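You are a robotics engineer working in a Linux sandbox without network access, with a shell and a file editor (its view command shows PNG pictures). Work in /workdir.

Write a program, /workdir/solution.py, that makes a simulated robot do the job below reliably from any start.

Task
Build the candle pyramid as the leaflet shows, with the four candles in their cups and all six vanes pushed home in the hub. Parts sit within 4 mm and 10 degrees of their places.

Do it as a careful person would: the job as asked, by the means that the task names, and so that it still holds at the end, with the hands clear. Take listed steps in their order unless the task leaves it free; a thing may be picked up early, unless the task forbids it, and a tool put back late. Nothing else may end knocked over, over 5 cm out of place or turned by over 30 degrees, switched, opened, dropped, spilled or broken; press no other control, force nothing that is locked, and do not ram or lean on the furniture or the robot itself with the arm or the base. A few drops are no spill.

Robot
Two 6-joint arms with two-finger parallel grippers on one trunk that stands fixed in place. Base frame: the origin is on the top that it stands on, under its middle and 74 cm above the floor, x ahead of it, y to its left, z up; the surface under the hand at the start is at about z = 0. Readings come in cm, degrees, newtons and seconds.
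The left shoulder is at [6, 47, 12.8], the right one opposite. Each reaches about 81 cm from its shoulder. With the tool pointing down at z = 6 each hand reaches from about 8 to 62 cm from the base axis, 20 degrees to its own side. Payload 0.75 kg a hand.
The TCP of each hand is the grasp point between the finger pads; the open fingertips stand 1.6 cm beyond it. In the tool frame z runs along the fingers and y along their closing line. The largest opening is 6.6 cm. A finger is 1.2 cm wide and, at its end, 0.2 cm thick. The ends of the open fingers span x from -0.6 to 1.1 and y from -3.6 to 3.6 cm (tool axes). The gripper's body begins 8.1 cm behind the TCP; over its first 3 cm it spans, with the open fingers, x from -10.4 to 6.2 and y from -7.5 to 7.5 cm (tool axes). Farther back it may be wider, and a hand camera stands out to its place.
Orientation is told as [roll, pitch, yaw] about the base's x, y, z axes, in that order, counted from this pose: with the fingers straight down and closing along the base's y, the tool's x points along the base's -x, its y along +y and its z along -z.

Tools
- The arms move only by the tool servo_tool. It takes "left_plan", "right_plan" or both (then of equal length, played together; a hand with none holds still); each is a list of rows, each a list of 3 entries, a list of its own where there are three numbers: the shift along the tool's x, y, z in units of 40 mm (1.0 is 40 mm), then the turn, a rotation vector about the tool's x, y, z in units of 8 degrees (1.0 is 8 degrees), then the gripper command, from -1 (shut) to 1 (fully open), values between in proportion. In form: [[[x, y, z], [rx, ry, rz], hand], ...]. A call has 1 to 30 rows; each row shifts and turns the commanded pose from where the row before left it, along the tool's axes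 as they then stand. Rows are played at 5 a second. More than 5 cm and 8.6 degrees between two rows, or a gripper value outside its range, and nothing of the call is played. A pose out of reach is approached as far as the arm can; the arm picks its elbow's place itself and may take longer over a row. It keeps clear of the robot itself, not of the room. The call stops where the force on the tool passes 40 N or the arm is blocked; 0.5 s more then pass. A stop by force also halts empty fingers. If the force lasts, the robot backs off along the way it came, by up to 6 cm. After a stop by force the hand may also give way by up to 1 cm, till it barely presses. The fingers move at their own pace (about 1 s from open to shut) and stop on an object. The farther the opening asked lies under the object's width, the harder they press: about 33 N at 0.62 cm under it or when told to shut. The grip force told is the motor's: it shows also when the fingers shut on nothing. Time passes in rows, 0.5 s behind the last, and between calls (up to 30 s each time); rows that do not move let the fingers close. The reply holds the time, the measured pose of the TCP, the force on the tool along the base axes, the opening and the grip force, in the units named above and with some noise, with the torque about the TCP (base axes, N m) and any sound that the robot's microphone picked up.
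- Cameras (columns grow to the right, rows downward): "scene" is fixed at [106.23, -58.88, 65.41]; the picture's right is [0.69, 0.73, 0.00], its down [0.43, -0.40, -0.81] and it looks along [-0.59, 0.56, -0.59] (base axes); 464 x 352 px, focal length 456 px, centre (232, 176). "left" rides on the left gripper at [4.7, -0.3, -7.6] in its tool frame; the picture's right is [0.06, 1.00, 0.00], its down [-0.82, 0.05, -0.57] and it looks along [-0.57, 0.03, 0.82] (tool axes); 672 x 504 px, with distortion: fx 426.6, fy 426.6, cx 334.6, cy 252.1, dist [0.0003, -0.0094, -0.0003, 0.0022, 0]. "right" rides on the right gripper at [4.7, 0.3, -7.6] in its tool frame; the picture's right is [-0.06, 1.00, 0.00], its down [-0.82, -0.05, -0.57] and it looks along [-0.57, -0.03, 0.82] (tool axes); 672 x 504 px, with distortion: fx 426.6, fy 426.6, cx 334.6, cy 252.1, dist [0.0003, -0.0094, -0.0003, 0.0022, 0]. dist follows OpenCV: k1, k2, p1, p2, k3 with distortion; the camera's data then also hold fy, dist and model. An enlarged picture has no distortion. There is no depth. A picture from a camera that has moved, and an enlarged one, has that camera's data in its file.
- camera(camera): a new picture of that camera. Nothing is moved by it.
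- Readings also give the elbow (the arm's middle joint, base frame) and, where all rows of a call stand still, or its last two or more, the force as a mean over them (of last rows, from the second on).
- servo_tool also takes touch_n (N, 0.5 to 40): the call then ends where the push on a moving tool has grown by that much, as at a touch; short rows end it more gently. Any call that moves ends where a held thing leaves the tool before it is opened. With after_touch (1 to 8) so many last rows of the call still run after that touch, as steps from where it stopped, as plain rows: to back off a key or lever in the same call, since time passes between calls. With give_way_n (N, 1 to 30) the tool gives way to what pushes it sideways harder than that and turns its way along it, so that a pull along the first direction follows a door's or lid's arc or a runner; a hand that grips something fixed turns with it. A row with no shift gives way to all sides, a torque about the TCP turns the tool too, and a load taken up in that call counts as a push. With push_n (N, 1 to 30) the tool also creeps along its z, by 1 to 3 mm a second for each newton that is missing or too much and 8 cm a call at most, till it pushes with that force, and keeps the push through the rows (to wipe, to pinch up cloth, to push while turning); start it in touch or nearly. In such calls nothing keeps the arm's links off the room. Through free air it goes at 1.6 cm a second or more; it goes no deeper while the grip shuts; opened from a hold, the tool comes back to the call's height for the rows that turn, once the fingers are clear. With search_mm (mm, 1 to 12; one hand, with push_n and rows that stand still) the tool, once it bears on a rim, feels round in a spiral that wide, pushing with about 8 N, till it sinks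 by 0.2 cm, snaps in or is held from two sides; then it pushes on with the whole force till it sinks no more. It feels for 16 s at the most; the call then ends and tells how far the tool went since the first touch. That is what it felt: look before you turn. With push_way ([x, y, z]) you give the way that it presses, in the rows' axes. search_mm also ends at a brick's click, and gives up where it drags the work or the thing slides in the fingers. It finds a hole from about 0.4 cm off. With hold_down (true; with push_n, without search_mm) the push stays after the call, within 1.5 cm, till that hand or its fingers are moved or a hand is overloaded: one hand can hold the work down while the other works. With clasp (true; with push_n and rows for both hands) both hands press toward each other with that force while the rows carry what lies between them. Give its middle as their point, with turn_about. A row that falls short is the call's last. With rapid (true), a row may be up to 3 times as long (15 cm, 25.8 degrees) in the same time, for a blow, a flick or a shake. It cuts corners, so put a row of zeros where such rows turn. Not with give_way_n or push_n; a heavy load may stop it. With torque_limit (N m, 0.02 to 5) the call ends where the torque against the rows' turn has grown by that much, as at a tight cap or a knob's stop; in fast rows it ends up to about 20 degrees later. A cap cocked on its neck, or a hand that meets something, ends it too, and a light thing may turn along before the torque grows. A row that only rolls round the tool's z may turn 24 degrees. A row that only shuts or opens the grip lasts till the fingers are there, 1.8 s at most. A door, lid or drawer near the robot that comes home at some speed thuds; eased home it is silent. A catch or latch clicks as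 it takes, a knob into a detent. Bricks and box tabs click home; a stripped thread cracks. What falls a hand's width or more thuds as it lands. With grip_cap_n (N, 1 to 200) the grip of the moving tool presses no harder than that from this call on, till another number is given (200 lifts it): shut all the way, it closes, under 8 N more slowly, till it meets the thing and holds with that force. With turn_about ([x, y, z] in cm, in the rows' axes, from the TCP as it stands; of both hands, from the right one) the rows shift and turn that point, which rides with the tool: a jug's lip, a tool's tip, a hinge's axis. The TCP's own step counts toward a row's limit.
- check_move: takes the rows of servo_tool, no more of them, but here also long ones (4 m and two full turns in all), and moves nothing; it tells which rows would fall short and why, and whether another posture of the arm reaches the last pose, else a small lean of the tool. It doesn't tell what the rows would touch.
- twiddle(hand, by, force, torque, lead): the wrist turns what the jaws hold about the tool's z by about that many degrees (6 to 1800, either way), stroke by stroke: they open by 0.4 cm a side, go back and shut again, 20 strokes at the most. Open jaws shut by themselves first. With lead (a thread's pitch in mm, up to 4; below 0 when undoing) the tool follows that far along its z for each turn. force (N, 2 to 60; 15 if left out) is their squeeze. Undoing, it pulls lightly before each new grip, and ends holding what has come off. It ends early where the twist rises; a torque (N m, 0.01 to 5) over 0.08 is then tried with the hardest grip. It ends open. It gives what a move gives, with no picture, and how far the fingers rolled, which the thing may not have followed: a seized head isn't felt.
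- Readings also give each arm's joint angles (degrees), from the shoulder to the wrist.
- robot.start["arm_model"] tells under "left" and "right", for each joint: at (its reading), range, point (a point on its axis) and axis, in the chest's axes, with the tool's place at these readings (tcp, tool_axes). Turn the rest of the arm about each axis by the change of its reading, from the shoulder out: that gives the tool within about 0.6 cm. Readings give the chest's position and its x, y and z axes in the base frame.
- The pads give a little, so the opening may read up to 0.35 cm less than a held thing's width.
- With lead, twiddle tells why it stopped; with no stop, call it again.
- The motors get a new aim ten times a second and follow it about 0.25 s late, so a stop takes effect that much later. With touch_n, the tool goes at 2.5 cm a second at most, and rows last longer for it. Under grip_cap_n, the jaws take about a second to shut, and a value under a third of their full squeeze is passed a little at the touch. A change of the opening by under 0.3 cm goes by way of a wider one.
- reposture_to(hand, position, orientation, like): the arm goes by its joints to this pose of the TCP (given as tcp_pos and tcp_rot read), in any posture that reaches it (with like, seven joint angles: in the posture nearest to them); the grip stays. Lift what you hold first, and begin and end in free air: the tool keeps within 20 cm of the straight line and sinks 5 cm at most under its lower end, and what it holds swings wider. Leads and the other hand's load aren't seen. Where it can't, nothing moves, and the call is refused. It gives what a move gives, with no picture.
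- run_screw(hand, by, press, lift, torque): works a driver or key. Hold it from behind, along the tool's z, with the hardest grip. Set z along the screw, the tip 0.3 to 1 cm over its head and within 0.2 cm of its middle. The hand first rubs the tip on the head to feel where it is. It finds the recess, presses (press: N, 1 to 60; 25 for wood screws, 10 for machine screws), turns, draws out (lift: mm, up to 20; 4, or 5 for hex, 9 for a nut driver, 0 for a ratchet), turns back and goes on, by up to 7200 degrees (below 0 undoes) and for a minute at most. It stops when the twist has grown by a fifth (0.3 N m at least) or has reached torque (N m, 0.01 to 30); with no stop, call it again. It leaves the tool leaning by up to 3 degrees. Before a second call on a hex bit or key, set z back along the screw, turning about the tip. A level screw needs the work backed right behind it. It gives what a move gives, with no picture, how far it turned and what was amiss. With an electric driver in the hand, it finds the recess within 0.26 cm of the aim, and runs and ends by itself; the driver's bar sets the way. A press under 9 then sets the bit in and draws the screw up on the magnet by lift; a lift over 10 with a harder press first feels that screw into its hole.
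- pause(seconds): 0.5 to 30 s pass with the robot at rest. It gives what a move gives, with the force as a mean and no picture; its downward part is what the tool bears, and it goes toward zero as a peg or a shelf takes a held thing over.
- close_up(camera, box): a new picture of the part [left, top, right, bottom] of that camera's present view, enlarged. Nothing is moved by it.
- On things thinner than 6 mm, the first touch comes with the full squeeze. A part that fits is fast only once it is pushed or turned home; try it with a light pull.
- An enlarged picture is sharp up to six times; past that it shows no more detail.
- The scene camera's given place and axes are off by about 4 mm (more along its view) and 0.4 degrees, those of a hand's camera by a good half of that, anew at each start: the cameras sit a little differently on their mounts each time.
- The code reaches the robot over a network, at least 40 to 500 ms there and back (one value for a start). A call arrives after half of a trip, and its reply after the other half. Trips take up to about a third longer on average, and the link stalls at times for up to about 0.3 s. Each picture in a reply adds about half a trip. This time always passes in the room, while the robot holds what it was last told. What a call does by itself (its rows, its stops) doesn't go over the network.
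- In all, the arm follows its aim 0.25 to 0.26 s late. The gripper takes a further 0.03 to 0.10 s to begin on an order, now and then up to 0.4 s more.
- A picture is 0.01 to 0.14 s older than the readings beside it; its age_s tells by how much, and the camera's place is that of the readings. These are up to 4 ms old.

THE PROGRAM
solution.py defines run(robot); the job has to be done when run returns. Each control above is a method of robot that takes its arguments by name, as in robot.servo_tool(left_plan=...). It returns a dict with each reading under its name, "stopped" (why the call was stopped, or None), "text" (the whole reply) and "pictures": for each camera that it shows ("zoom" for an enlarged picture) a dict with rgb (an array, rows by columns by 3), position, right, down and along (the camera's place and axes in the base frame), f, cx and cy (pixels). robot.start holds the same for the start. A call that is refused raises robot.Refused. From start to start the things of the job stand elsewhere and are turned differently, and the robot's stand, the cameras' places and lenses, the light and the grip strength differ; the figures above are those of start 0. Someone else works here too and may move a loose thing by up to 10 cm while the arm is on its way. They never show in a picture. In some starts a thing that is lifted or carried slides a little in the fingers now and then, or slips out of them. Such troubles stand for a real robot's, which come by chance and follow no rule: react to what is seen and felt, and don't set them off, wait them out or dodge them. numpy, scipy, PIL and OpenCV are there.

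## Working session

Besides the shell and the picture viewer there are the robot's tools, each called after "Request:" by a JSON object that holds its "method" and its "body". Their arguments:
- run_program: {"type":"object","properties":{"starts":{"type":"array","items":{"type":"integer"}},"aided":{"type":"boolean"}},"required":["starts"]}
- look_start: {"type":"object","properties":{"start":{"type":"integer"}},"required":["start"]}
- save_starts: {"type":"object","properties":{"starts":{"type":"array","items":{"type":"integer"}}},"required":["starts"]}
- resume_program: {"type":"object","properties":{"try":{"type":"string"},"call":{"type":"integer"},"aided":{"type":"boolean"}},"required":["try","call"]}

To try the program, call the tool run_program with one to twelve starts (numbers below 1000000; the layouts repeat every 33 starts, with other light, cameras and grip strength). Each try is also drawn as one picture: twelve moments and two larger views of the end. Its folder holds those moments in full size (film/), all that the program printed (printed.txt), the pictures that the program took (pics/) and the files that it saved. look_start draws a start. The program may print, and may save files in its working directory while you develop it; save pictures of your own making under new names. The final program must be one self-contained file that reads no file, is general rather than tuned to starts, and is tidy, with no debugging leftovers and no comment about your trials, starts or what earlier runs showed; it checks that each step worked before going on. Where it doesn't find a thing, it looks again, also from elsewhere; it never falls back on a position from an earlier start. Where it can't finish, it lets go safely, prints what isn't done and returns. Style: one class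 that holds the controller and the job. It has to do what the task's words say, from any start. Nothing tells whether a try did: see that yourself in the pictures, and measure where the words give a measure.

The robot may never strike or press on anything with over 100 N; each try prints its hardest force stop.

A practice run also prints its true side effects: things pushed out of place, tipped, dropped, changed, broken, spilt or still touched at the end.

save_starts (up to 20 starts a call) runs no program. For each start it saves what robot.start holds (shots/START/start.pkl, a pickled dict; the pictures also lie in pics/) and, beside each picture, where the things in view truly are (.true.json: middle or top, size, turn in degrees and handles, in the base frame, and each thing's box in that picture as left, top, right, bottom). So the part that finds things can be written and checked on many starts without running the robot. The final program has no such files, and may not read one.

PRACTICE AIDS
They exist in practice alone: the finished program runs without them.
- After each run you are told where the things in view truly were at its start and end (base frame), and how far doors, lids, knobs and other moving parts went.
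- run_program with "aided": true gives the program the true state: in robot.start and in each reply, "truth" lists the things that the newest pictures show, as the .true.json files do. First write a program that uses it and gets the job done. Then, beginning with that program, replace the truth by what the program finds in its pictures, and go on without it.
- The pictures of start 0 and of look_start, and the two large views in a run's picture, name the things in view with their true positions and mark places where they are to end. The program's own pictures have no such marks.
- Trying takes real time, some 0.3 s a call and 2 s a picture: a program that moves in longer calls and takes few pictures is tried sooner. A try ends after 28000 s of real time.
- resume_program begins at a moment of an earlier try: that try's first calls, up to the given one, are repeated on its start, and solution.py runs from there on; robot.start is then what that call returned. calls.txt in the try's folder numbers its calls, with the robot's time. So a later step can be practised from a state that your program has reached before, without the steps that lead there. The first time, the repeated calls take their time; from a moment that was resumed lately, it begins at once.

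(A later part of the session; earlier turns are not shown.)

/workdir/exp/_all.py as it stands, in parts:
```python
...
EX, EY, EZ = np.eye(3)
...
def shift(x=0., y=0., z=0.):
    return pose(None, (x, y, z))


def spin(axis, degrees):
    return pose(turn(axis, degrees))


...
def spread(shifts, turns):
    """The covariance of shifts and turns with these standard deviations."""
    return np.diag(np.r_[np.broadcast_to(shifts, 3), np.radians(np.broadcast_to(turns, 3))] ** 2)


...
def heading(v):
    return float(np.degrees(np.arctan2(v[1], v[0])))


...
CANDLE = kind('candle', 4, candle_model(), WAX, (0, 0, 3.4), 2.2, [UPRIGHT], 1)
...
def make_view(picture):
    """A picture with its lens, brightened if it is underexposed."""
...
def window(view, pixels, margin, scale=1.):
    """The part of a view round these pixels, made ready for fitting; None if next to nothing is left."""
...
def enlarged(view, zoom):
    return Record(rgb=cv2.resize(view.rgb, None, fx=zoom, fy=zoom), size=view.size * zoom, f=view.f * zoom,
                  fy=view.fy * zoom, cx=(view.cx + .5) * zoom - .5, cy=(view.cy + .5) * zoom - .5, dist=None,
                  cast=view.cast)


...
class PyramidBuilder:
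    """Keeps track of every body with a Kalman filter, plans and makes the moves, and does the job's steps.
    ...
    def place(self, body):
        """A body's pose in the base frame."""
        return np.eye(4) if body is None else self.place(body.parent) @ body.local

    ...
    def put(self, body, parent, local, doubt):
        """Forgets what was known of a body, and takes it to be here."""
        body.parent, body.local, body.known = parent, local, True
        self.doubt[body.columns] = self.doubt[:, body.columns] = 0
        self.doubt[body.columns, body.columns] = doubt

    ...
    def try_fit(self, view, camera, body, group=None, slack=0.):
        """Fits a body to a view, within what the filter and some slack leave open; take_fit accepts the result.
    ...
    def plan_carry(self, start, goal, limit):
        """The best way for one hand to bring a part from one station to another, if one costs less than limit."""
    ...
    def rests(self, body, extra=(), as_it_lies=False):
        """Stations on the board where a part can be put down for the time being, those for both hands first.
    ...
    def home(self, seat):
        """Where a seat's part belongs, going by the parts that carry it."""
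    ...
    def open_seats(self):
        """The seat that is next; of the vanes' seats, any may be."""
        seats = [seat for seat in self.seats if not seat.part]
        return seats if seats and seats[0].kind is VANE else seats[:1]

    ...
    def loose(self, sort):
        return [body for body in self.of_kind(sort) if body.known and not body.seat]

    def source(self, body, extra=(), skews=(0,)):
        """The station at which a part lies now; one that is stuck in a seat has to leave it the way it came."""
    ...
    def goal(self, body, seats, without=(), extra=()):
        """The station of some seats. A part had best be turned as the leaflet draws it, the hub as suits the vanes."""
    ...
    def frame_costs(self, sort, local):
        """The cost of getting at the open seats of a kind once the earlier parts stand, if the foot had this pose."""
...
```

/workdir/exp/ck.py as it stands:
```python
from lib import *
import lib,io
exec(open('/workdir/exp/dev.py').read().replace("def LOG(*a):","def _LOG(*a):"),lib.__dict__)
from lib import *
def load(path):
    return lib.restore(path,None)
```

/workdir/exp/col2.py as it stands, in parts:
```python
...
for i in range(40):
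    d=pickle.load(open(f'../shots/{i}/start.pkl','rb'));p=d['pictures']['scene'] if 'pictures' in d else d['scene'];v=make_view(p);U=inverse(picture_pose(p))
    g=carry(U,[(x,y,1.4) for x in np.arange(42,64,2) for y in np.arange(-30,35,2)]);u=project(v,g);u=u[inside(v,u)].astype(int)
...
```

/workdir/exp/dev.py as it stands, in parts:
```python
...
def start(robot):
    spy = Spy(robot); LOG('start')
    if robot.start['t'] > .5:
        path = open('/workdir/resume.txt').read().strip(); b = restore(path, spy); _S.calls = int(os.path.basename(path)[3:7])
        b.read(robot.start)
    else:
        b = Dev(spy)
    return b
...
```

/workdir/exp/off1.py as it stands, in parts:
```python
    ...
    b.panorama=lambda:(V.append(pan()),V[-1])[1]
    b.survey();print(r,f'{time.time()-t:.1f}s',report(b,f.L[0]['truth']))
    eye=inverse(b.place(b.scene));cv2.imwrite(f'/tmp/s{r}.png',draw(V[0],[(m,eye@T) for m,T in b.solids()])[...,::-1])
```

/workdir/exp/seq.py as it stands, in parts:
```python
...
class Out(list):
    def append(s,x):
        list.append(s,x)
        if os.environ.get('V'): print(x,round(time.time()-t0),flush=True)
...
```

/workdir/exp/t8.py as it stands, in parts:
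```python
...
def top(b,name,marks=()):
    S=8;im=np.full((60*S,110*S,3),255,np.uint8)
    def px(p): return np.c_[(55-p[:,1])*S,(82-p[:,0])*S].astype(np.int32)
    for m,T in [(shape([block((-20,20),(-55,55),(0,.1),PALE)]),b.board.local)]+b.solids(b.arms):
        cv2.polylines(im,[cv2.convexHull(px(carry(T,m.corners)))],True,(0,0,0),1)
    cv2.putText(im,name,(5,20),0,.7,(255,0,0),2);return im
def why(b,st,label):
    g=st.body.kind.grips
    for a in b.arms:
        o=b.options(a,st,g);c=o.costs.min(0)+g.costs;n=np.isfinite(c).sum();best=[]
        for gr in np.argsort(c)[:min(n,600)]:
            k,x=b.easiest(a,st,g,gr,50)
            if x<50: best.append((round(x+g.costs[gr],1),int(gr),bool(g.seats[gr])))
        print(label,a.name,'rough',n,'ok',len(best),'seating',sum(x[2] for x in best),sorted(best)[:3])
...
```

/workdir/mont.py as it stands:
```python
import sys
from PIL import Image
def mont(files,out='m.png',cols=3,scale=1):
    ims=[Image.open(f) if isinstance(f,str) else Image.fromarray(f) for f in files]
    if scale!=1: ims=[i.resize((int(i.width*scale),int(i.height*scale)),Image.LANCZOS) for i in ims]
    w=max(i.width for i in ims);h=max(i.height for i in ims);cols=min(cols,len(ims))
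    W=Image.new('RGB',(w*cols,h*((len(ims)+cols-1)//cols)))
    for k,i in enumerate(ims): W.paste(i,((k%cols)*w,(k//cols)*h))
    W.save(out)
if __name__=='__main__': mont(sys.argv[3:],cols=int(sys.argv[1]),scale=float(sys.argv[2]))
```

```bash
cd /workdir && awk -F'[][ ]' '$2<=45' runs/033_start94/log.txt | cut -c1-200 | tail -22; echo; tail -22 runs/033_start47/log.txt | cut -c1-330
```

```text
[23 50s]   look right f427 hand+.97/z.8/s1.0 foot+.91/z.9/s.7 turn+.85/z1.0/s.5 post+.95/z1.2/s.9 post+.95/z1.4/s1.0 yoke+.89/z1.2/s.9 shaf+.89/z.4/s1.0 vane+.87/z.5/s.9 vane+.86/z.7/s.9 vane+.87/z1.0
[23 50s] TRUTH foot d[ 0.24 -0.08 -0.03] | turntable d[ 0.27 -0.14 -0.  ] | post d[ 0.24 -0.16 -0.02] | post d[ 0.25 -0.12 -0.01] | yoke d[ 0.33 -0.14 -0.01] | shaft d[ 0.26 -0.1  -0.02] | candle d[ 0
[23 50s] STEP 0 cpu 25 real 163 MB 254
[23 50s] foot turn [ 0.    0.    0.    0.   -0.   -0.24]
[25 85s]   look right f427 foot+.79/z.6/s.4
[26 85s]   look scene f2416 foot+.83/z.6/s.6
[26 85s] moved [-0.01 -0.04 -0.01] [ 0.09 -0.04  0.11]
[27 88s]   home_in [ 0.06 -0.06 -0.04]
[28 90s]   home_in [ 0.04 -0.   -0.06]
[29 91s] gripped foot 2.11 2.2 33.0 0
[33 97s]   look scene f2466 foot+.84/z1.8/s.6
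[35 101s]   look right f665 foot+.91/z.7/s.6
[35 101s] STEP 0 cpu 77 real 349 MB 254
[35 101s] prepare yoke None ('left', np.float64(5.0), 'right', np.float64(13.7))
[37 136s]   look left f427 yoke+.88/z.7/s.9
[38 136s]   look scene f2626 yoke+.90/z2.3/s.9
[38 136s] moved [-0.01  0.06  0.06] [ 0.   -0.11  0.2 ]
[39 138s]   home_in [ 0.01  0.07 -0.12]
[40 140s]   home_in [-0.03 -0.07 -0.08]
[41 141s] gripped yoke 2.31 2.4 32.7 0
[43 143s]   look left f427 yoke+.73/z.6/s.9
[45 150s]   look left f427 yoke+.87/z.2/s.9

[945 1289s]   look right f734 post+.73/z1.9/s.4 post?.75/z.9/s.3 yoke+.69/z2.5/s.7 cand+.89/z.6/s.8 hub+.75/z2.2/s.4 vane+.86/z1.3/s.8 vane+.78/z2.3/s.8 vane+.82/z2.1/s.8 vane+.86/z1.7/s.7 vane+.88/z1.1/s.3 vane+.86/z1.8/s.4
[945 1289s] TRUTH vane [55.5, 7.6, 21.0] t90 d[0.04 0.03 0.01] | vane [50.3, 10.6, 21.1] t89 d[0.02 0.17 0.05] | 
[945 1289s] MISFIT tu0.1 po0.3 po0.1 yo0.4 sh0.1 ca0.4 ca0.2 ca0.3 ca0.3 hu0.4 va0.4 va0.4 va0.5 va0.6 va0.6 va0.5
[945 1289s] STEP 16 cpu 276 real 3019 MB 243
[946 1289s] rotor [2.06] 149.69
[946 1289s]   look scene f1482 hub+.85/z1.0/s.5 vane+.89/z.5/s.8 vane+.87/z.7/s.6 vane+.95/z1.1/s.9 vane+.94/z1.3/s.6 vane+.94/z1.3/s.8 vane+.97/z.5/s.7
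[948 1298s]   look left f427 hub+.81/z1.1/s.4
[949 1298s]   look scene f2356 hub+.84/z1.2/s.5
[949 1298s] moved [-0.04 -0.    0.  ] [ 0.19  0.39 -0.13]
[950 1301s]   home_in [-0.09 -0.07 -0.05]
[951 1303s]   home_in [0.01 0.   0.01]
[952 1305s] gripped hub 1.58 1.55 8.2 0
[956 1309s]   look scene f1267 turn+.79/z.1/s.4 post?.86/z.9/s.2 post+.93/z.5/s.6 yoke+.79/z.9/s.6 cand+.80/z.3/s.5 cand+.85/z.4/s.3 cand+.83/z.2/s.5 cand+.91/z.6/s.7 hub+.82/z1.1/s.5 vane+.93/z.5/s.6 vane+.97/z1.1/s.8 vane+.84/z.3/s.8 vane+.95/z.3/s.7 vane+.95/z.8/s.8 vane+.75/z1.1/s.6
[957 1309s]   look left f427 yoke?1.00/z.6/s.0 hub+.81/z1.7/s.5 vane+.99/z.7/s.3 vane+.97/z.7/s.6 vane+.97/z2.0/s.6 vane+.91/z.6/s.5 vane-.63/z1.0/s.6 vane+.79/z1.5/s.8
[958 1309s]   look right f729 post+.73/z1.4/s.5 post?.75/z.2/s.3 yoke+.78/z1.8/s.7 cand?.71/z.7/s.4 hub+.76/z2.7/s.4 vane+.89/z1.2/s.8 vane+.76/z2.1/s.8 vane+.83/z2.4/s.8 vane+.84/z1.6/s.8 vane+.82/z1.2/s.4 vane+.89/z1.4/s.4
[958 1309s] review yoke (True, None, True) 1.15
[959 1309s]   look scene f2437 yoke+.85/z.7/s.6
[961 1318s]   look left f662 yoke+.82/z1.5/s.6
[963 1321s]   look right f835 yoke+.75/z1.8/s.6
[963 1321s] TRUTH vane [55.0, 7.4, 21.2] t89 d[0.03 0.09 0.03] | vane [49.8, 10.5, 21.2] t88 d[-0.01  0.08  0.05] | 
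[963 1321s] MISFIT tu0.1 po0.8 po0.3 yo1.2 sh0.0 ca0.4 ca0.2 ca0.4 ca0.2 hu0.3 va0.5 va0.5 va0.4 va0.5 va0.5 va0.6
[963 1321s] STEP 16 cpu 283 real 3070 MB 243
```

```bash
cd /workdir && awk -F'[][ ]' '$2>=45' runs/033_start94/log.txt | grep -v "  look\|home_in\|doubt\|TRUTH\|peck\|seen\| in \[" | cut -c1-170 | tail -45; cd exp; cat > t24.py <<'EOF'
from t8 import *
import glob
lib.LOG=print
b=load(sorted(glob.glob('../runs/033_start94/ck_0301*'))[0])
print(b.prepared and [s.name for s in b.prepared], b.foot.relays, heading(b.place(b.foot)[:3,0]))
for s in b.seats:
    if s.kind is CANDLE:
        print(b.home(s)[:3,3], bool(s.part))
        if not s.part: why(b,b.goal(b.loose(CANDLE)[0],[s]),'goal')
for a in (0,-4,-8,8,-14,14,-20,20): print(a,b.frame_costs(CANDLE,b.foot.local@spin(EZ,a)))
cv2.imwrite('/workdir/m.png',top(b,'94'))
EOF
time python3 t24.py
```

```text
[108 264s] gripped post 1.51 1.58 32.9 0
[146 306s] MISFIT po0.1
[146 306s] STEP 2 cpu 157 real 778 MB 254
[146 306s] plan post right 2.36 direct
[150 318s] moved [ 0.01 -0.    0.01] [ 0.21 -0.13  0.09]
[155 325s] gripped post 1.46 1.58 33.2 0
[178 352s] MISFIT tu0.2 po0.1 po0.1
[178 352s] STEP 3 cpu 163 real 878 MB 254
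[178 352s] plan yoke right 6.45 direct
[181 361s] moved [0.01 0.03 0.01] [ 0.32 -0.2  -0.2 ]
[185 370s] gripped yoke 2.27 2.4 31.4 -33
[213 398s] MISFIT tu0.2 po0.1 po0.1 yo0.3
[213 398s] STEP 4 cpu 169 real 978 MB 254
[213 398s] plan shaft right 2.55 direct
[217 415s] moved [ 0.06  0.02 -0.03] [ 0.14 -0.46 -0.16]
[222 423s] gripped shaft 0.62 0.8 33.1 0
[265 479s] MISFIT tu0.3 po0.1 po0.0 yo0.2 sh0.5
[265 479s] STEP 5 cpu 180 real 1166 MB 254
[265 479s] plan candle right 4.48 direct
[269 500s] moved [ 0.   -0.07 -0.01] [-6.67  0.03 -1.75]
[276 510s] gripped candle 1.25 1.38 11.6 0
[301 542s] MISFIT ca0.2
[301 542s] STEP 6 cpu 195 real 1295 MB 254
[301 542s] TROUBLE no hand can bring the candle to its seat
[301 542s] STEP 6 cpu 344 real 1485 MB 254
[320 597s] STEP 6 cpu 346 real 1540 MB 254
[320 597s] STEP 6 cpu 352 real 1546 MB 254
[320 597s] TROUBLE no hand can bring the candle to its seat
[320 597s] STEP 6 cpu 519 real 1746 MB 254
[339 638s] STEP 6 cpu 521 real 1803 MB 254
[339 638s] STEP 6 cpu 527 real 1812 MB 254
[339 638s] TROUBLE no hand can bring the candle to its seat
[339 638s] STEP 6 cpu 681 real 1998 MB 254
[361 683s] STEP 6 cpu 684 real 2059 MB 254
[361 683s] STEP 6 cpu 691 real 2066 MB 254
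[361 683s] TROUBLE no hand can bring the candle to its seat
[361 683s] STEP 6 cpu 857 real 2267 MB 254
[383 728s] STEP 6 cpu 859 real 2328 MB 254
[383 728s] STEP 6 cpu 865 real 2335 MB 254
[383 728s] TROUBLE no hand can bring the candle to its seat
[383 728s] STEP 6 cpu 1037 real 2533 MB 254
[405 774s] STEP 6 cpu 1040 real 2598 MB 254
[405 774s] STEP 6 cpu 1046 real 2607 MB 254
[405 774s] TROUBLE no hand can bring the candle to its seat
[405 774s] STEP 6 cpu 1199 real 2792 MB 254
['yoke', 'hub'] 1 61.339937519440475
[58.89 -4.32  3.03] True
[50.7   0.16  3.01] False
goal left rough 288 ok 250 seating 242 [(np.float64(0.0), 60, True), (np.float64(0.0), 68, True), (np.float64(0.1), 52, True)]
goal right rough 170 ok 0 seating 0 []
[ 54.42 -12.51   3.03] False
goal left rough 36 ok 0 seating 0 []
goal right rough 296 ok 270 seating 262 [(np.float64(0.3), 56, True), (np.float64(0.3), 60, True), (np.float64(0.3), 64, True)]
[46.23 -8.03  3.01] False
goal left rough 248 ok 172 seating 164 [(np.float64(1.3), 102, True), (np.float64(1.4), 110, True), (np.float64(1.5), 94, True)]
goal right rough 380 ok 42 seating 41 [(np.float64(2.3), 54, True), (np.float64(2.3), 206, True), (np.float64(2.5), 214, True)]
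0 2.3639623165130614
-4 1.1243316173553466
-8 1.0102557063102722
8 2.7207299709320067
-14 0.5707070171833039
14 1.584712815284729
-20 0.49980202317237854
20 1.0516585111618042
real	0m53.620s
user	0m52.665s
sys	0m0.876s
```

```bash
cd /workdir/exp; cat > t25.py <<'EOF'
from t8 import *
import glob
lib.LOG=print
b=load(sorted(glob.glob('../runs/033_start94/ck_0301*'))[0])
c=b.loose(CANDLE)[0]; seat=b.open_seats()[0]
goal=b.goal(c,[seat]); start=b.source(c)
im=top(b,'94');S=8
t=time.time()
for k,r in enumerate(b.rests(c)):
    if k>220: break
    p=r.poses[0][:3,3]
    f=b.plan_carry(start,r,25); s=b.plan_carry(r,goal,25)
    col=(0,160,0) if f and s else (255,0,0) if f else (0,0,255) if s else (0,0,0)
    cv2.circle(im,(int((55-p[1])*S),int((82-p[0])*S)),4,col,-1)
    if f and s: print(k,p,f.cost,s.cost)
print(k,time.time()-t)
cv2.imwrite('/workdir/m.png',im[...,::-1])
EOF
time python3 t25.py
```

```text
93 55.99894595146179
real	0m57.728s
user	0m56.763s
sys	0m0.916s
```

View /workdir/m.png

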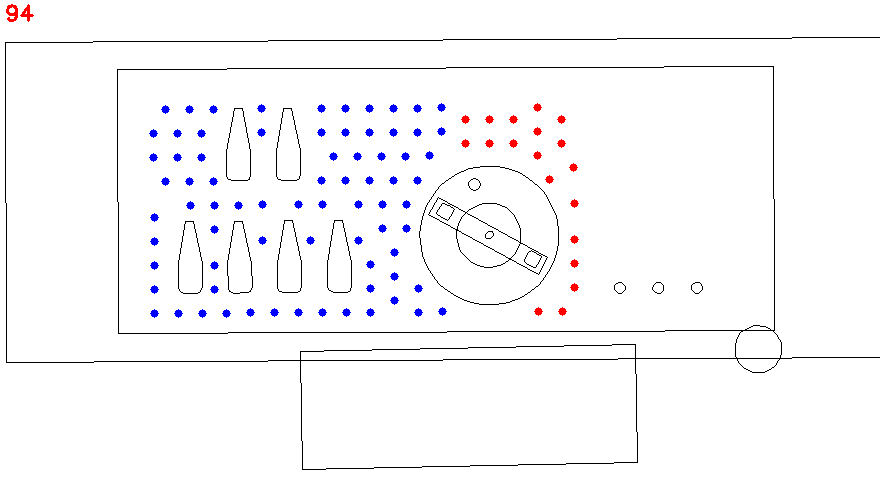

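```bash
cd /workdir/exp; cat lib.py | head -30; cat ../src/c_fit.py
```

```text
import glob,sys,pickle,time,os
os.environ['OPENBLAS_NUM_THREADS']='1'
sys.path.insert(0,'/workdir')
def LOG(*a): print(*a)
def LOG_STEP(b): pass
exec(compile(''.join(open(f).read() for f in sorted(glob.glob('/workdir/src/[a-y]_*.py'))),'/workdir/exp/_all.py','exec'))
open('/workdir/exp/_all.py','w').write(''.join(open(f).read() for f in sorted(glob.glob('/workdir/src/[a-y]_*.py'))))
np.set_printoptions(precision=2,suppress=True,linewidth=200)
from mont import mont
def draw(view,placed,scale=1,slices=None,color=(0,255,255)):
    im=cv2.resize(view.rgb,None,fx=scale,fy=scale,interpolation=cv2.INTER_CUBIC)
    sl=slices or gather_slices(placed)
    for m,T in placed:
        e=edge_points(view,m,T,sl,1500,4/scale)
        if e is None: continue
        for u,o in zip(project(view,carry(T,e.local)),e.outline):
            u=(u+.5)*scale-.5;im[min(int(round(u[1])),im.shape[0]-1),min(int(round(u[0])),im.shape[1]-1)]=color if o else (255,0,255)
    return im
NAME={'pyramid foot':'foot','tree turntable':'turntable','turned post':'post','pyramid yoke':'yoke','brass shaft':'shaft','small beeswax candle':'candle','vane hub':'hub','pyramid vane':'vane'}


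# ---------------------------------------------------------------- fitting models to a picture

FINEST = 26.  # pixels for each cm; sharper pictures are shrunk to this
JITTER = np.array([(x, y) for x in np.linspace(-5, 5, 5) for y in np.linspace(-5, 5, 5)])[:, None]


def clue_maps(view, level):
    """Edge direction and material maps of the picture shrunk by 2 ** level, as rows of one table."""
    if level not in view.maps:
        if level == 0:
            gx, gy = (cv2.Sobel(view.tone, cv2.CV_32F, a, 1 - a, scale=.25) for a in (1, 0))
            total = np.ones((1, 3), np.float32)
            xx, yy, xy = (cv2.transform(a * b, total) for a, b in ((gx, gx), (gy, gy), (gx, gy)))
            scale = 1 / (xx + yy + .25)
            sharp = np.dstack([(xx - yy) * scale, 2 * xy * scale, material_chances(view)])
        else:
            clue_maps(view, level - 1)
            finer = view.maps[level - 1][0]
            sharp = finer[:-1:2] + finer[1::2]
            sharp = (sharp[:, :-1:2] + sharp[:, 1::2]) / 4
            sharp[..., :2] *= 1.35
        view.maps[level] = sharp, cv2.GaussianBlur(sharp, (5, 5), .9)
    return view.maps[level][1]


def look_up(view, level, pixels, channels):
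    table = clue_maps(view, level)
    height, width, depth = table.shape
    cells = ((pixels + .5) * .5 ** level).astype(np.int32)
    within = (pixels[..., 0] >= 0) & (pixels[..., 1] >= 0) & (cells[..., 0] < width) & (cells[..., 1] < height)
    index = (cells[..., 1] * width + cells[..., 0]) * depth * within
    return [table.ravel()[index + c] * within for c in channels]


def skin_dots(view, model, T, slices, most=90):
    """Visible dots on a model's skin, in the camera's axes, with their materials."""
    points = carry(T, model.dots)
    keep = ((model.dot_normals @ T[:3, :3].T * unit(points)).sum(1) < -.3) & (points[:, 2] > 1)
    keep &= inside(view, project(view, points))
    keep[keep] = ~hidden(points[keep], slices)
    index = np.nonzero(keep)[0]
    index = index[np.linspace(0, len(index) - 1, min(most, len(index))).astype(int)]
    return points[index], model.dot_material[index]


def clue_score(view, level, edge_pixels, normals, dot_pixels, materials):
    """How well outlines and colours agree with the picture; leading axes count the guesses."""
    score = 0.
    if normals.shape[-2]:
        a, b = look_up(view, level, edge_pixels, (0, 1))
        score = (a * (normals[..., 0] ** 2 - normals[..., 1] ** 2) + b * 2 * normals[..., 0] * normals[..., 1]).mean(-1)
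    if len(materials):
        weight = TELLING[materials]
        score = score + look_up(view, level, dot_pixels, (2 + materials,))[0] @ weight / weight.sum()
    return score


def clues(view, model, T, slices, edge_count, dot_count):
    """Edge points with their normals and skin dots with their materials, in the camera's axes."""
    edges = edge_points(view, model, T, slices, edge_count, 2.)
    return edges and (carry(T, edges.local), edges.normals, *skin_dots(view, model, T, slices, dot_count))


def sweep(view, model, T, root, slices, random):
    """Searches widely for a model near T; root's columns span its likely errors, as twists in its own axes.

    Returns a few distinct answers, in units of these columns."""
    seen, width = clues(view, model, T, slices, 170, 80), root.shape[1]
    if seen is None:
        return []
    points, normals, dots, materials = seen
    pixels, rates = project(view, points), pixel_rates(view, points) @ twists(T) @ root
    dots, dot_rates = project(view, dots), pixel_rates(view, dots) @ twists(T) @ root
    _, sway, modes = np.linalg.svd(rates.reshape(-1, width) / np.sqrt(len(pixels)), full_matrices=False)
    modes, sway = modes[sway > .6][:8], sway[sway > .6][:8]
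    if not len(sway) or sway[0] < 1.5:
        return []
    start = np.concatenate([pixels, dots]).astype(np.float32)
    moves = (np.concatenate([rates, dot_rates]) @ modes.T).reshape(-1, len(sway)).T.astype(np.float32)
    normals = normals.astype(np.float32)

    def score(guesses, level):
        at = start + (guesses.astype(np.float32) @ moves).reshape(len(guesses), -1, 2)
        return (clue_score(view, level, at[:, :len(pixels)], normals, at[:, len(pixels):], materials)
                - .012 * (guesses ** 2).sum(1))

    size = np.sqrt(pixels.var(0).sum())
    top = int(np.clip(np.log2(min(sway[0] / 2.5, size / 4) + .1), 0, 4))
    count = int(np.clip(np.prod(np.maximum(1, 2.5 * sway / 2 ** top)) * 20, 200, 2500))
    guesses = random.normal(size=(count, len(sway))) * 1.35
    guesses[0] = 0
    families = None
    for level in range(top, -1, -1):
        step = np.minimum(2. ** level / sway, .6)
        if families is None:
            families = distinct(guesses[np.argsort(-score(guesses, level))[:200]], sway, 2.5 * 2 ** level, 10)
        for scale in (1.1, .6):
            tries = families[:, None] + random.normal(size=(len(families), 36, len(sway))) * step * scale
            tries[:, 0] = families
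            values = score(tries.reshape(-1, len(sway)), level).reshape(len(families), -1)
            best = np.take_along_axis(tries, np.argsort(-values, 1)[:, :4, None], 1)
            families = (best * np.array([.4, .3, .2, .1])[:, None]).sum(1)
        values = score(families, level)
        families = distinct(families[np.argsort(-values)][:(values > values.max() - .25).sum()], sway, 2.5, 7)
    return list(families[:3] @ modes)


def distinct(guesses, sway, apart, most):
    kept = [guesses[0]]
    for guess in guesses[1:]:
        if len(kept) < most and norm((np.array(kept) - guess) * sway, axis=1).min() > apart:
            kept.append(guess)
    return np.array(kept)


def edge_matches(view, model, T, slices, reach):
    """The picture's edges next to a model's: for each point its offsets, strengths and rate of change."""
    edges = edge_points(view, model, T, slices)
    if edges is None:
        return None
    points = carry(T, edges.local)
    edges.places, strength = edge_peaks(*edge_profiles(view, project(view, points), edges.normals, reach))
    edges.strength = np.maximum(strength - .15, 0) / (strength + .6)
    edges.rates = (edges.normals[:, None] @ pixel_rates(view, points))[:, 0]
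    return edges


def pick_edges(edges, expected, slack):
    """For each point the offset of the likeliest edge near the expected one, and a weight for it."""
    fit = edges.strength / (1 + ((edges.places - expected[:, None]) / slack) ** 2) ** 2
    best = fit.argmax(1)[:, None]
    return np.take_along_axis(edges.places, best, 1)[:, 0], np.take_along_axis(fit, best, 1)[:, 0]


def refine(view, model, T, root, start, slices):
    """Draws a model onto the nearest edges, from start (in units of root's columns) on, and rates the outcome."""
    z = start.copy()
    for reach, slack in ((5, 2.5), (3, 1.3), (2, .8)):
        U = T @ nudge(root @ z)
        edges = edge_matches(view, model, U, slices(U), reach)
        if edges is None:
            return None
        rates, step = edges.rates @ twists(U) @ root, np.zeros_like(z)
        for _ in range(3):
            offsets, support = pick_edges(edges, rates @ step, slack)
            weighted = rates.T * support * min(edges.step / 8, 1) * 9 / (1 + slack)
            step = np.linalg.solve(weighted @ rates + np.eye(len(z)), weighted @ offsets - z)
        z += step
    U = T @ nudge(root @ z)
    dots, materials = skin_dots(view, model, U, slices(U))
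    colour = clue_score(view, 0, np.zeros((0, 2)), np.zeros((0, 2)), project(view, dots), materials)
    found = np.minimum(pick_edges(edges, rates @ step, 2.)[1] / .3, 1)
    slight = .1 * len(found) * np.eye(len(z))
    possible = np.linalg.inv(np.linalg.cholesky(rates.T @ rates + slight))
    weakest = np.linalg.eigvalsh(possible @ ((rates.T * found) @ rates + found.mean() * slight) @ possible.T)[0]
    return Record(z=z, pose=U, certainty=weighted @ rates, share=edges.share, parts=(found.mean(), weakest, colour),
                  length=len(found) * edges.step * U[2, 3] / view.f,
                  score=float(.45 * found.mean() + .3 * weakest + .25 * colour))


def fit(view, model, T, root, slices, random):
    """The best fit of a model that is expected at T in the camera's axes; None where it cannot be seen."""
    corners = carry(T, model.corners[::max(1, len(model.corners) // 60)])
    corners = corners[corners[:, 2] > 1]
    if not len(corners):
        return None
    sway = np.sqrt(((pixel_rates(view, corners) @ twists(T) @ root) ** 2).sum((1, 2)).mean())
    scale = min(1., FINEST * np.median(corners[:, 2]) / view.f)
    part = window(view, project(view, corners), 3 * sway + 16 / scale, scale)
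    if part is None:
        return None
    starts = sweep(part, model, T, root, slices(T), random)
    if len(starts) < 2:
        starts.append(np.zeros(root.shape[1]))
    fits = [refine(part, model, T, root, z, slices) for z in starts]
    best = max(filter(None, fits), key=lambda f: f.score - .004 * f.z @ f.z, default=None)
    if best:
        best.sway = sway * scale
    return best


def fit_noise(view, points, T):
    """What a fit to these points of a model cannot be better than, for blurred edges and a model that is not quite
    true; worst in depth."""
    middle, radius = points.mean(0), max(1.6 * np.sqrt(points.var(0).sum()), .8)
    sight = middle - inverse(T)[:3, 3]
    blur = .008 + .2 * max(norm(sight) / view.f, 1 / FINEST)
    across = np.eye(3) - np.outer(unit(sight), unit(sight))
    noise = spread(blur, np.degrees(1.5 * blur / radius))
    noise[:3, :3] += np.outer(sight, sight) * (1.5 * blur / radius) ** 2
    noise[3:, 3:] += across * (2 * blur * np.sqrt(norm(sight) / radius) / radius) ** 2
    axes = twists(shift(*middle))
    return axes @ noise @ axes.T


def colour_spots(view, material, size):
    """The middles of patches of a material that are about size pixels wide, the clearest first."""
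    chance = cv2.GaussianBlur(material_chances(view, [material])[..., 0], (0, 0), max(size / 3.2, .8))
    reach = 2 * int(max(size * .6, 2)) + 1
    rows, columns = np.nonzero((chance == cv2.dilate(chance, np.ones((reach, reach), np.uint8))) & (chance > .28))
    spots = np.c_[columns, rows][np.argsort(-chance[rows, columns])]
    return spots[np.sort(np.unique(spots // (reach // 2), axis=0, return_index=True)[1])].astype(float)


def rough_score(view, model, T):
    """How well a rough pose (camera's axes) agrees with the picture, and that pose moved onto it."""
    seen = clues(view, model, T, gather_slices([(model, T)]), 70, 50)
    if not seen or len(seen[0]) < 12:
        return 0., T
    points, normals, dots, materials = seen
    scores = clue_score(view, 1, project(view, points) + JITTER, normals, project(view, dots) + JITTER, materials)
    return scores.max() * min(1, len(points) / 30), shift(*JITTER[scores.argmax(), 0] * T[2, 3] / view.f) @ T
```

```bash
cd /workdir/exp; cat replay.py t11.py; cat reach.py | head -30
```

```text
from ck import *
import json
def pic(path):
    d=json.load(open(path+'.json'));d['rgb']=cv2.imread(path+'.png')[...,::-1].copy();return d
class Rb:
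    def __init__(s,D,first):
        s.D=D;s.names=[os.path.basename(f)[:-4] for f in sorted(glob.glob(D+'/pics/*.png')) if int(os.path.basename(f).split('_')[0])>=first]
    def camera(s,camera):
        n=s.names.pop(0);assert camera in n,n
        return {'pictures':{camera:pic(s.D+'/pics/'+n)}}
    def close_up(s,camera,box):
        n=s.names.pop(0);assert 'zoom' in n,n
        return {'pictures':{'zoom':pic(s.D+'/pics/'+n)}}
def hand_view(b,D,name):
    arm=b.left if 'left' in name else b.right;P=pic(D+'/pics/'+name);s=-arm.side
    nominal=pose(np.array([(.06*-s,1,0),(-.82,.05*-s,-.57),(-.57,.03*-s,.82)]).T,(4.7,.3*s,-7.6));u,_,w=np.linalg.svd(nominal[:3,:3]);nominal[:3,:3]=u@w
    b.set_joints(arm,joint_angles(arm.shoulder,picture_pose(P)@inverse(nominal)));b.loosen(arm.hand,spread(.2,.4))
    b.robot=Rb(D,int(name.split('_')[0]));return arm,b.picture(arm.camera)
def scores(b,v,cam):
    return ' '.join(f'{p.name[:4]}{r.score:.2f}' for p in b.parts if p.known for r in [b.try_fit(v,cam,p)] if r and r.share>.3)
def errors(b,i):
    sys.path.insert(0,'/workdir');import tr;cwd=os.getcwd();os.chdir('/workdir');truth=tr.truth(i%33);os.chdir(cwd)
    out=[];d0=None
    for p in b.parts:
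        if not p.known: out.append(p.name+' MISSING');continue
        c=b.middle(p);t=min([t for t in truth if NAME.get(t['name'])==p.name],key=lambda t:norm(c-t['centre']));d=c-t['centre']
        if d0 is None: d0=d*(1,1,0)
        if norm(d-d0)<5: out.append(f"{p.name[:2]}{norm((d-d0)[:2]):.1f}/{d[2]:.1f}".replace('0.','.')+(f"/t{angle_between(b.place(p)[:3,2],EZ):.0f}:{t['tilt']}" if p.name in('hub','yoke','turntable') else ''))
    return ' '.join(out)
from replay import *
D='../runs/031_start60';b=load(D+'/ck_0022_0.pkl')
for n in ():
    arm,v=hand_view(b,D,n);print(n,v.cast,scores(b,v,arm.camera))
for s in (60,61,53,59,41,96,34,71,90,35):
    D=f'../runs/031_start{s}';b=load(sorted(glob.glob(D+'/ck_*'))[0])
    for p in b.parts: p.known=False
    b.seats=[]
    b.robot=Rb(D,1);b.survey();print(s,errors(b,s))
from lib import *
from tr import truth
os.chdir('/workdir')
class R: pass
def setup(i):
    r=R();r.start=pickle.load(open(f'shots/{i}/start.pkl','rb'));b=PyramidBuilder(r);T=truth(i)
    by=[t for t in T if 'candle' in t['name']][0]['yaw']-90;by=wrap(by,180)
    S=np.array([t for t in T if 'shaft' in t['name']][0]['centre'])
    b.board.local=shift(S[0],S[1])@spin(EZ,by)@shift(4.15,27.1);B=inverse(b.board.local)
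    b.stand.local=shift(b.board.local[0,3]-21,b.board.local[1,3]*0)
    for sort in KINDS:
        ps=[]
        if sort.name in STORES: ps=STORES[sort.name]
        else:
            for t in T:
                if NAME.get(t['name'])==sort.name:
                    c=np.array(t['centre'],float)
                    Rm=turn(EZ,t['yaw']+90) if sort is VANE else turn(EZ,t['yaw'])@turn(EX,t['tilt'])
                    P=B@pose(Rm,c-Rm@sort.model.middle);low=carry(P,sort.model.corners);P[2,3]+=max(0,(1.4*(np.abs(low[:,:2])<(16.5,41)).all(1)-low[:,2]).max())
                    ps.append(P)
        for p,P in zip(b.missing(sort),ps): b.put(p,b.board,P,PLAY)
    return b

if __name__=='__main__':
  only=os.environ.get('K')
  for i in map(int,sys.argv[1:]):
    b=setup(i);F=b.parts[0];out=f'{i:2d} ';t0=time.time()
    seats=[(TURNTABLE,shift(z=2.6),2.5)]+[(POST,shift(x,0,1.7),3) for x in(-POST_X,POST_X)]+[(YOKE,shift(z=14.1),3),(SHAFT,shift(z=1.7),15)]+[(CANDLE,shift(x,y,1.7),3) for x,y in CUPS]+[(HUB,shift(z=16.5),4)]
    used=[]
    for sort,seat,h in seats:
```

```bash
cd /workdir/exp; cat > t26.py <<'EOF'
from lib import *
class R: pass
res={}
for i in range(40):
    r=R();r.start=pickle.load(open(f'../shots/{i}/start.pkl','rb'));b=PyramidBuilder(r)
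    view=enlarged(make_view(r.start['pictures']['scene']),3); small=window(view,np.array([(0,0),view.size]),0,.5)
    out=[];t=time.time()
    for y in (0,-7,7,-14,14):
        b.put(b.stand,None,shift(30.5,y),spread((2,3,.1),(.2,1,4)))
        f=b.try_fit(small,b.scene,b.stand)
        if f: P=b.place(b.scene)@f.pose; out.append((round(f.score,2),y,P[:2,3].round(1).tolist(),round(heading(P[:3,0])),round(f.share,1)))
    out.sort(reverse=True); res[i]=out[0][2]+[out[0][3]]
    print(i,out[0],' '.join(f'{o[0]}@{o[2][1]}' for o in out[1:]),f'{time.time()-t:.1f}s')
pickle.dump(res,open('stands.pkl','wb'))
EOF
python3 t26.py
```

```text
0 (0.9, 7, [28.0, -0.8], 5, np.float64(0.8)) 0.9@-0.8 0.9@-0.8 0.89@-0.9 0.53@9.7 0.6s
1 (0.9, 14, [29.0, 4.0], 3, np.float64(0.8)) 0.9@3.9 0.9@3.9 0.9@3.9 0.58@-6.7 0.5s
2 (0.75, 14, [35.3, 3.2], -1, np.float64(0.8)) 0.75@3.2 0.75@3.2 0.73@3.2 0.4@-7.2 0.5s
3 (0.92, 7, [31.4, 2.5], 1, np.float64(0.8)) 0.92@2.5 0.92@2.1 0.89@2.5 0.42@-9.0 0.4s
4 (0.81, 7, [29.4, 9.0], -7, np.float64(0.5)) 0.81@9.0 0.8@9.0 0.57@-1.7 0.56@-12.1 0.4s
5 (0.83, 14, [31.0, 11.3], -3, np.float64(0.9)) 0.83@11.3 0.55@0.7 0.54@0.8 0.51@-10.6 0.5s
6 (0.93, -7, [29.1, 4.4], 5, np.float64(0.9)) 0.92@4.5 0.92@4.5 0.92@4.5 0.92@4.4 0.3s
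7 (0.85, 7, [30.6, -2.3], 2, np.float64(0.8)) 0.85@-2.3 0.84@-2.3 0.62@-2.6 0.44@4.2 0.4s
8 (0.57, 14, [30.2, 6.6], -6, np.float64(0.8)) 0.57@6.6 0.57@6.6 0.38@-4.2 0.3@-14.6 0.4s
9 (0.7, 7, [28.3, 6.5], -2, np.float64(0.8)) 0.7@6.5 0.69@6.5 0.61@-4.8 0.56@-4.2 0.4s
10 (0.68, 14, [28.1, 9.4], -8, np.float64(0.7)) 0.68@9.4 0.65@-1.5 0.62@-1.4 0.56@-11.4 0.4s
11 (0.82, 7, [28.7, -5.0], -7, np.float64(0.9)) 0.82@-5.0 0.81@-5.0 0.8@-6.1 0.51@6.0 0.4s
12 (0.8, 7, [36.7, 5.2], -2, np.float64(0.7)) 0.8@5.2 0.73@7.3 0.53@5.5 0.35@-7.3 0.4s
13 (0.93, 14, [31.7, 6.9], 3, np.float64(0.5)) 0.92@6.9 0.92@6.9 0.44@-2.1 0.4@-4.1 0.4s
14 (0.69, 14, [31.9, 14.5], 2, np.float64(0.8)) 0.69@14.5 0.49@3.8 0.42@-7.9 0.42@-6.6 0.4s
15 (0.9, 0, [30.3, -10.0], -6, np.float64(1.0)) 0.9@-10.0 0.9@-10.0 0.52@-4.8 0.41@3.0 0.4s
16 (0.85, 0, [30.4, -1.3], 5, np.float64(0.8)) 0.84@-1.3 0.84@-1.3 0.83@-1.3 0.55@7.7 0.4s
17 (0.84, 14, [29.9, 7.0], -5, np.float64(0.8)) 0.66@6.0 0.66@6.2 0.57@-3.8 0.49@-3.1 0.4s
18 (0.87, 14, [30.2, 2.1], -8, np.float64(0.8)) 0.87@2.1 0.87@2.1 0.86@2.1 0.37@-6.3 0.4s
19 (0.9, 7, [28.3, 0.7], 6, np.float64(0.7)) 0.9@0.7 0.9@0.8 0.61@14.4 0.57@-10.3 0.4s
20 (0.83, 14, [35.2, 11.0], 8, np.float64(0.9)) 0.83@11.0 0.83@11.0 0.4@0.0 0.23@-9.7 0.4s
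21 (0.86, 7, [28.8, 10.8], 9, np.float64(0.8)) 0.84@10.8 0.83@10.7 0.54@-0.6 0.41@-9.8 0.4s
22 (0.88, 14, [32.0, 10.5], 2, np.float64(0.6)) 0.88@10.5 0.88@10.5 0.41@0.1 0.38@-10.6 0.4s
23 (0.81, 7, [27.2, 0.7], 4, np.float64(0.6)) 0.81@0.7 0.81@0.7 0.8@0.7 0.48@-10.9 0.4s
24 (0.93, 7, [30.0, -1.0], -2, np.float64(0.9)) 0.93@-1.0 0.93@-1.0 0.92@-1.0 0.87@-1.1 0.4s
25 (0.78, 14, [28.6, 1.1], -7, np.float64(0.9)) 0.77@1.0 0.77@1.0 0.77@1.0 0.56@-10.2 0.4s
26 (0.9, 14, [28.5, 5.8], 5, np.float64(0.7)) 0.9@5.7 0.9@5.8 0.57@4.5 0.47@-6.5 0.4s
27 (0.89, 7, [33.4, -2.2], 1, np.float64(0.8)) 0.89@-2.2 0.89@-2.2 0.76@-2.9 0.45@2.5 0.4s
28 (0.9, 7, [37.4, -2.6], 0, np.float64(0.7)) 0.9@-2.6 0.9@-2.6 0.7@8.4 0.47@-8.1 0.4s
29 (0.71, 0, [28.3, 3.7], -5, np.float64(0.8)) 0.71@3.7 0.7@3.6 0.69@3.6 0.51@-7.3 0.4s
30 (0.75, 0, [30.6, 0.4], -7, np.float64(0.8)) 0.75@0.4 0.74@0.4 0.54@-10.3 0.38@11.1 0.4s
31 (0.73, 7, [29.4, -5.0], -5, np.float64(0.8)) 0.73@-5.1 0.73@-5.1 0.73@-5.2 0.43@8.5 0.4s
32 (0.87, 7, [30.4, -5.4], -11, np.float64(0.8)) 0.87@-5.4 0.86@-5.5 0.86@-5.5 0.34@6.4 0.4s
33 (0.88, 7, [28.6, 0.2], 4, np.float64(0.6)) 0.88@0.2 0.88@0.2 0.49@4.8 0.48@-11.2 0.4s
34 (0.82, 14, [28.3, 3.8], 3, np.float64(0.9)) 0.81@3.7 0.8@3.7 0.8@3.7 0.51@-7.6 0.4s
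35 (0.83, 7, [36.6, 3.9], -2, np.float64(0.8)) 0.83@3.9 0.83@3.9 0.81@5.3 0.39@-8.5 0.4s
36 (0.94, -7, [30.8, 1.9], 1, np.float64(0.7)) 0.93@2.3 0.93@2.3 0.93@2.3 0.51@0.6 0.4s
37 (0.66, 14, [29.5, 9.4], -7, np.float64(0.9)) 0.66@9.4 0.52@-1.0 0.49@-1.0 0.48@-11.5 0.4s
38 (0.89, 14, [31.7, 9.1], -3, np.float64(0.6)) 0.89@9.1 0.89@9.1 0.54@8.0 0.38@-2.7 0.4s
39 (0.95, 14, [28.2, 5.0], 5, np.float64(0.7)) 0.95@5.0 0.95@5.0 0.95@5.0 0.4@-5.8 0.4s
```

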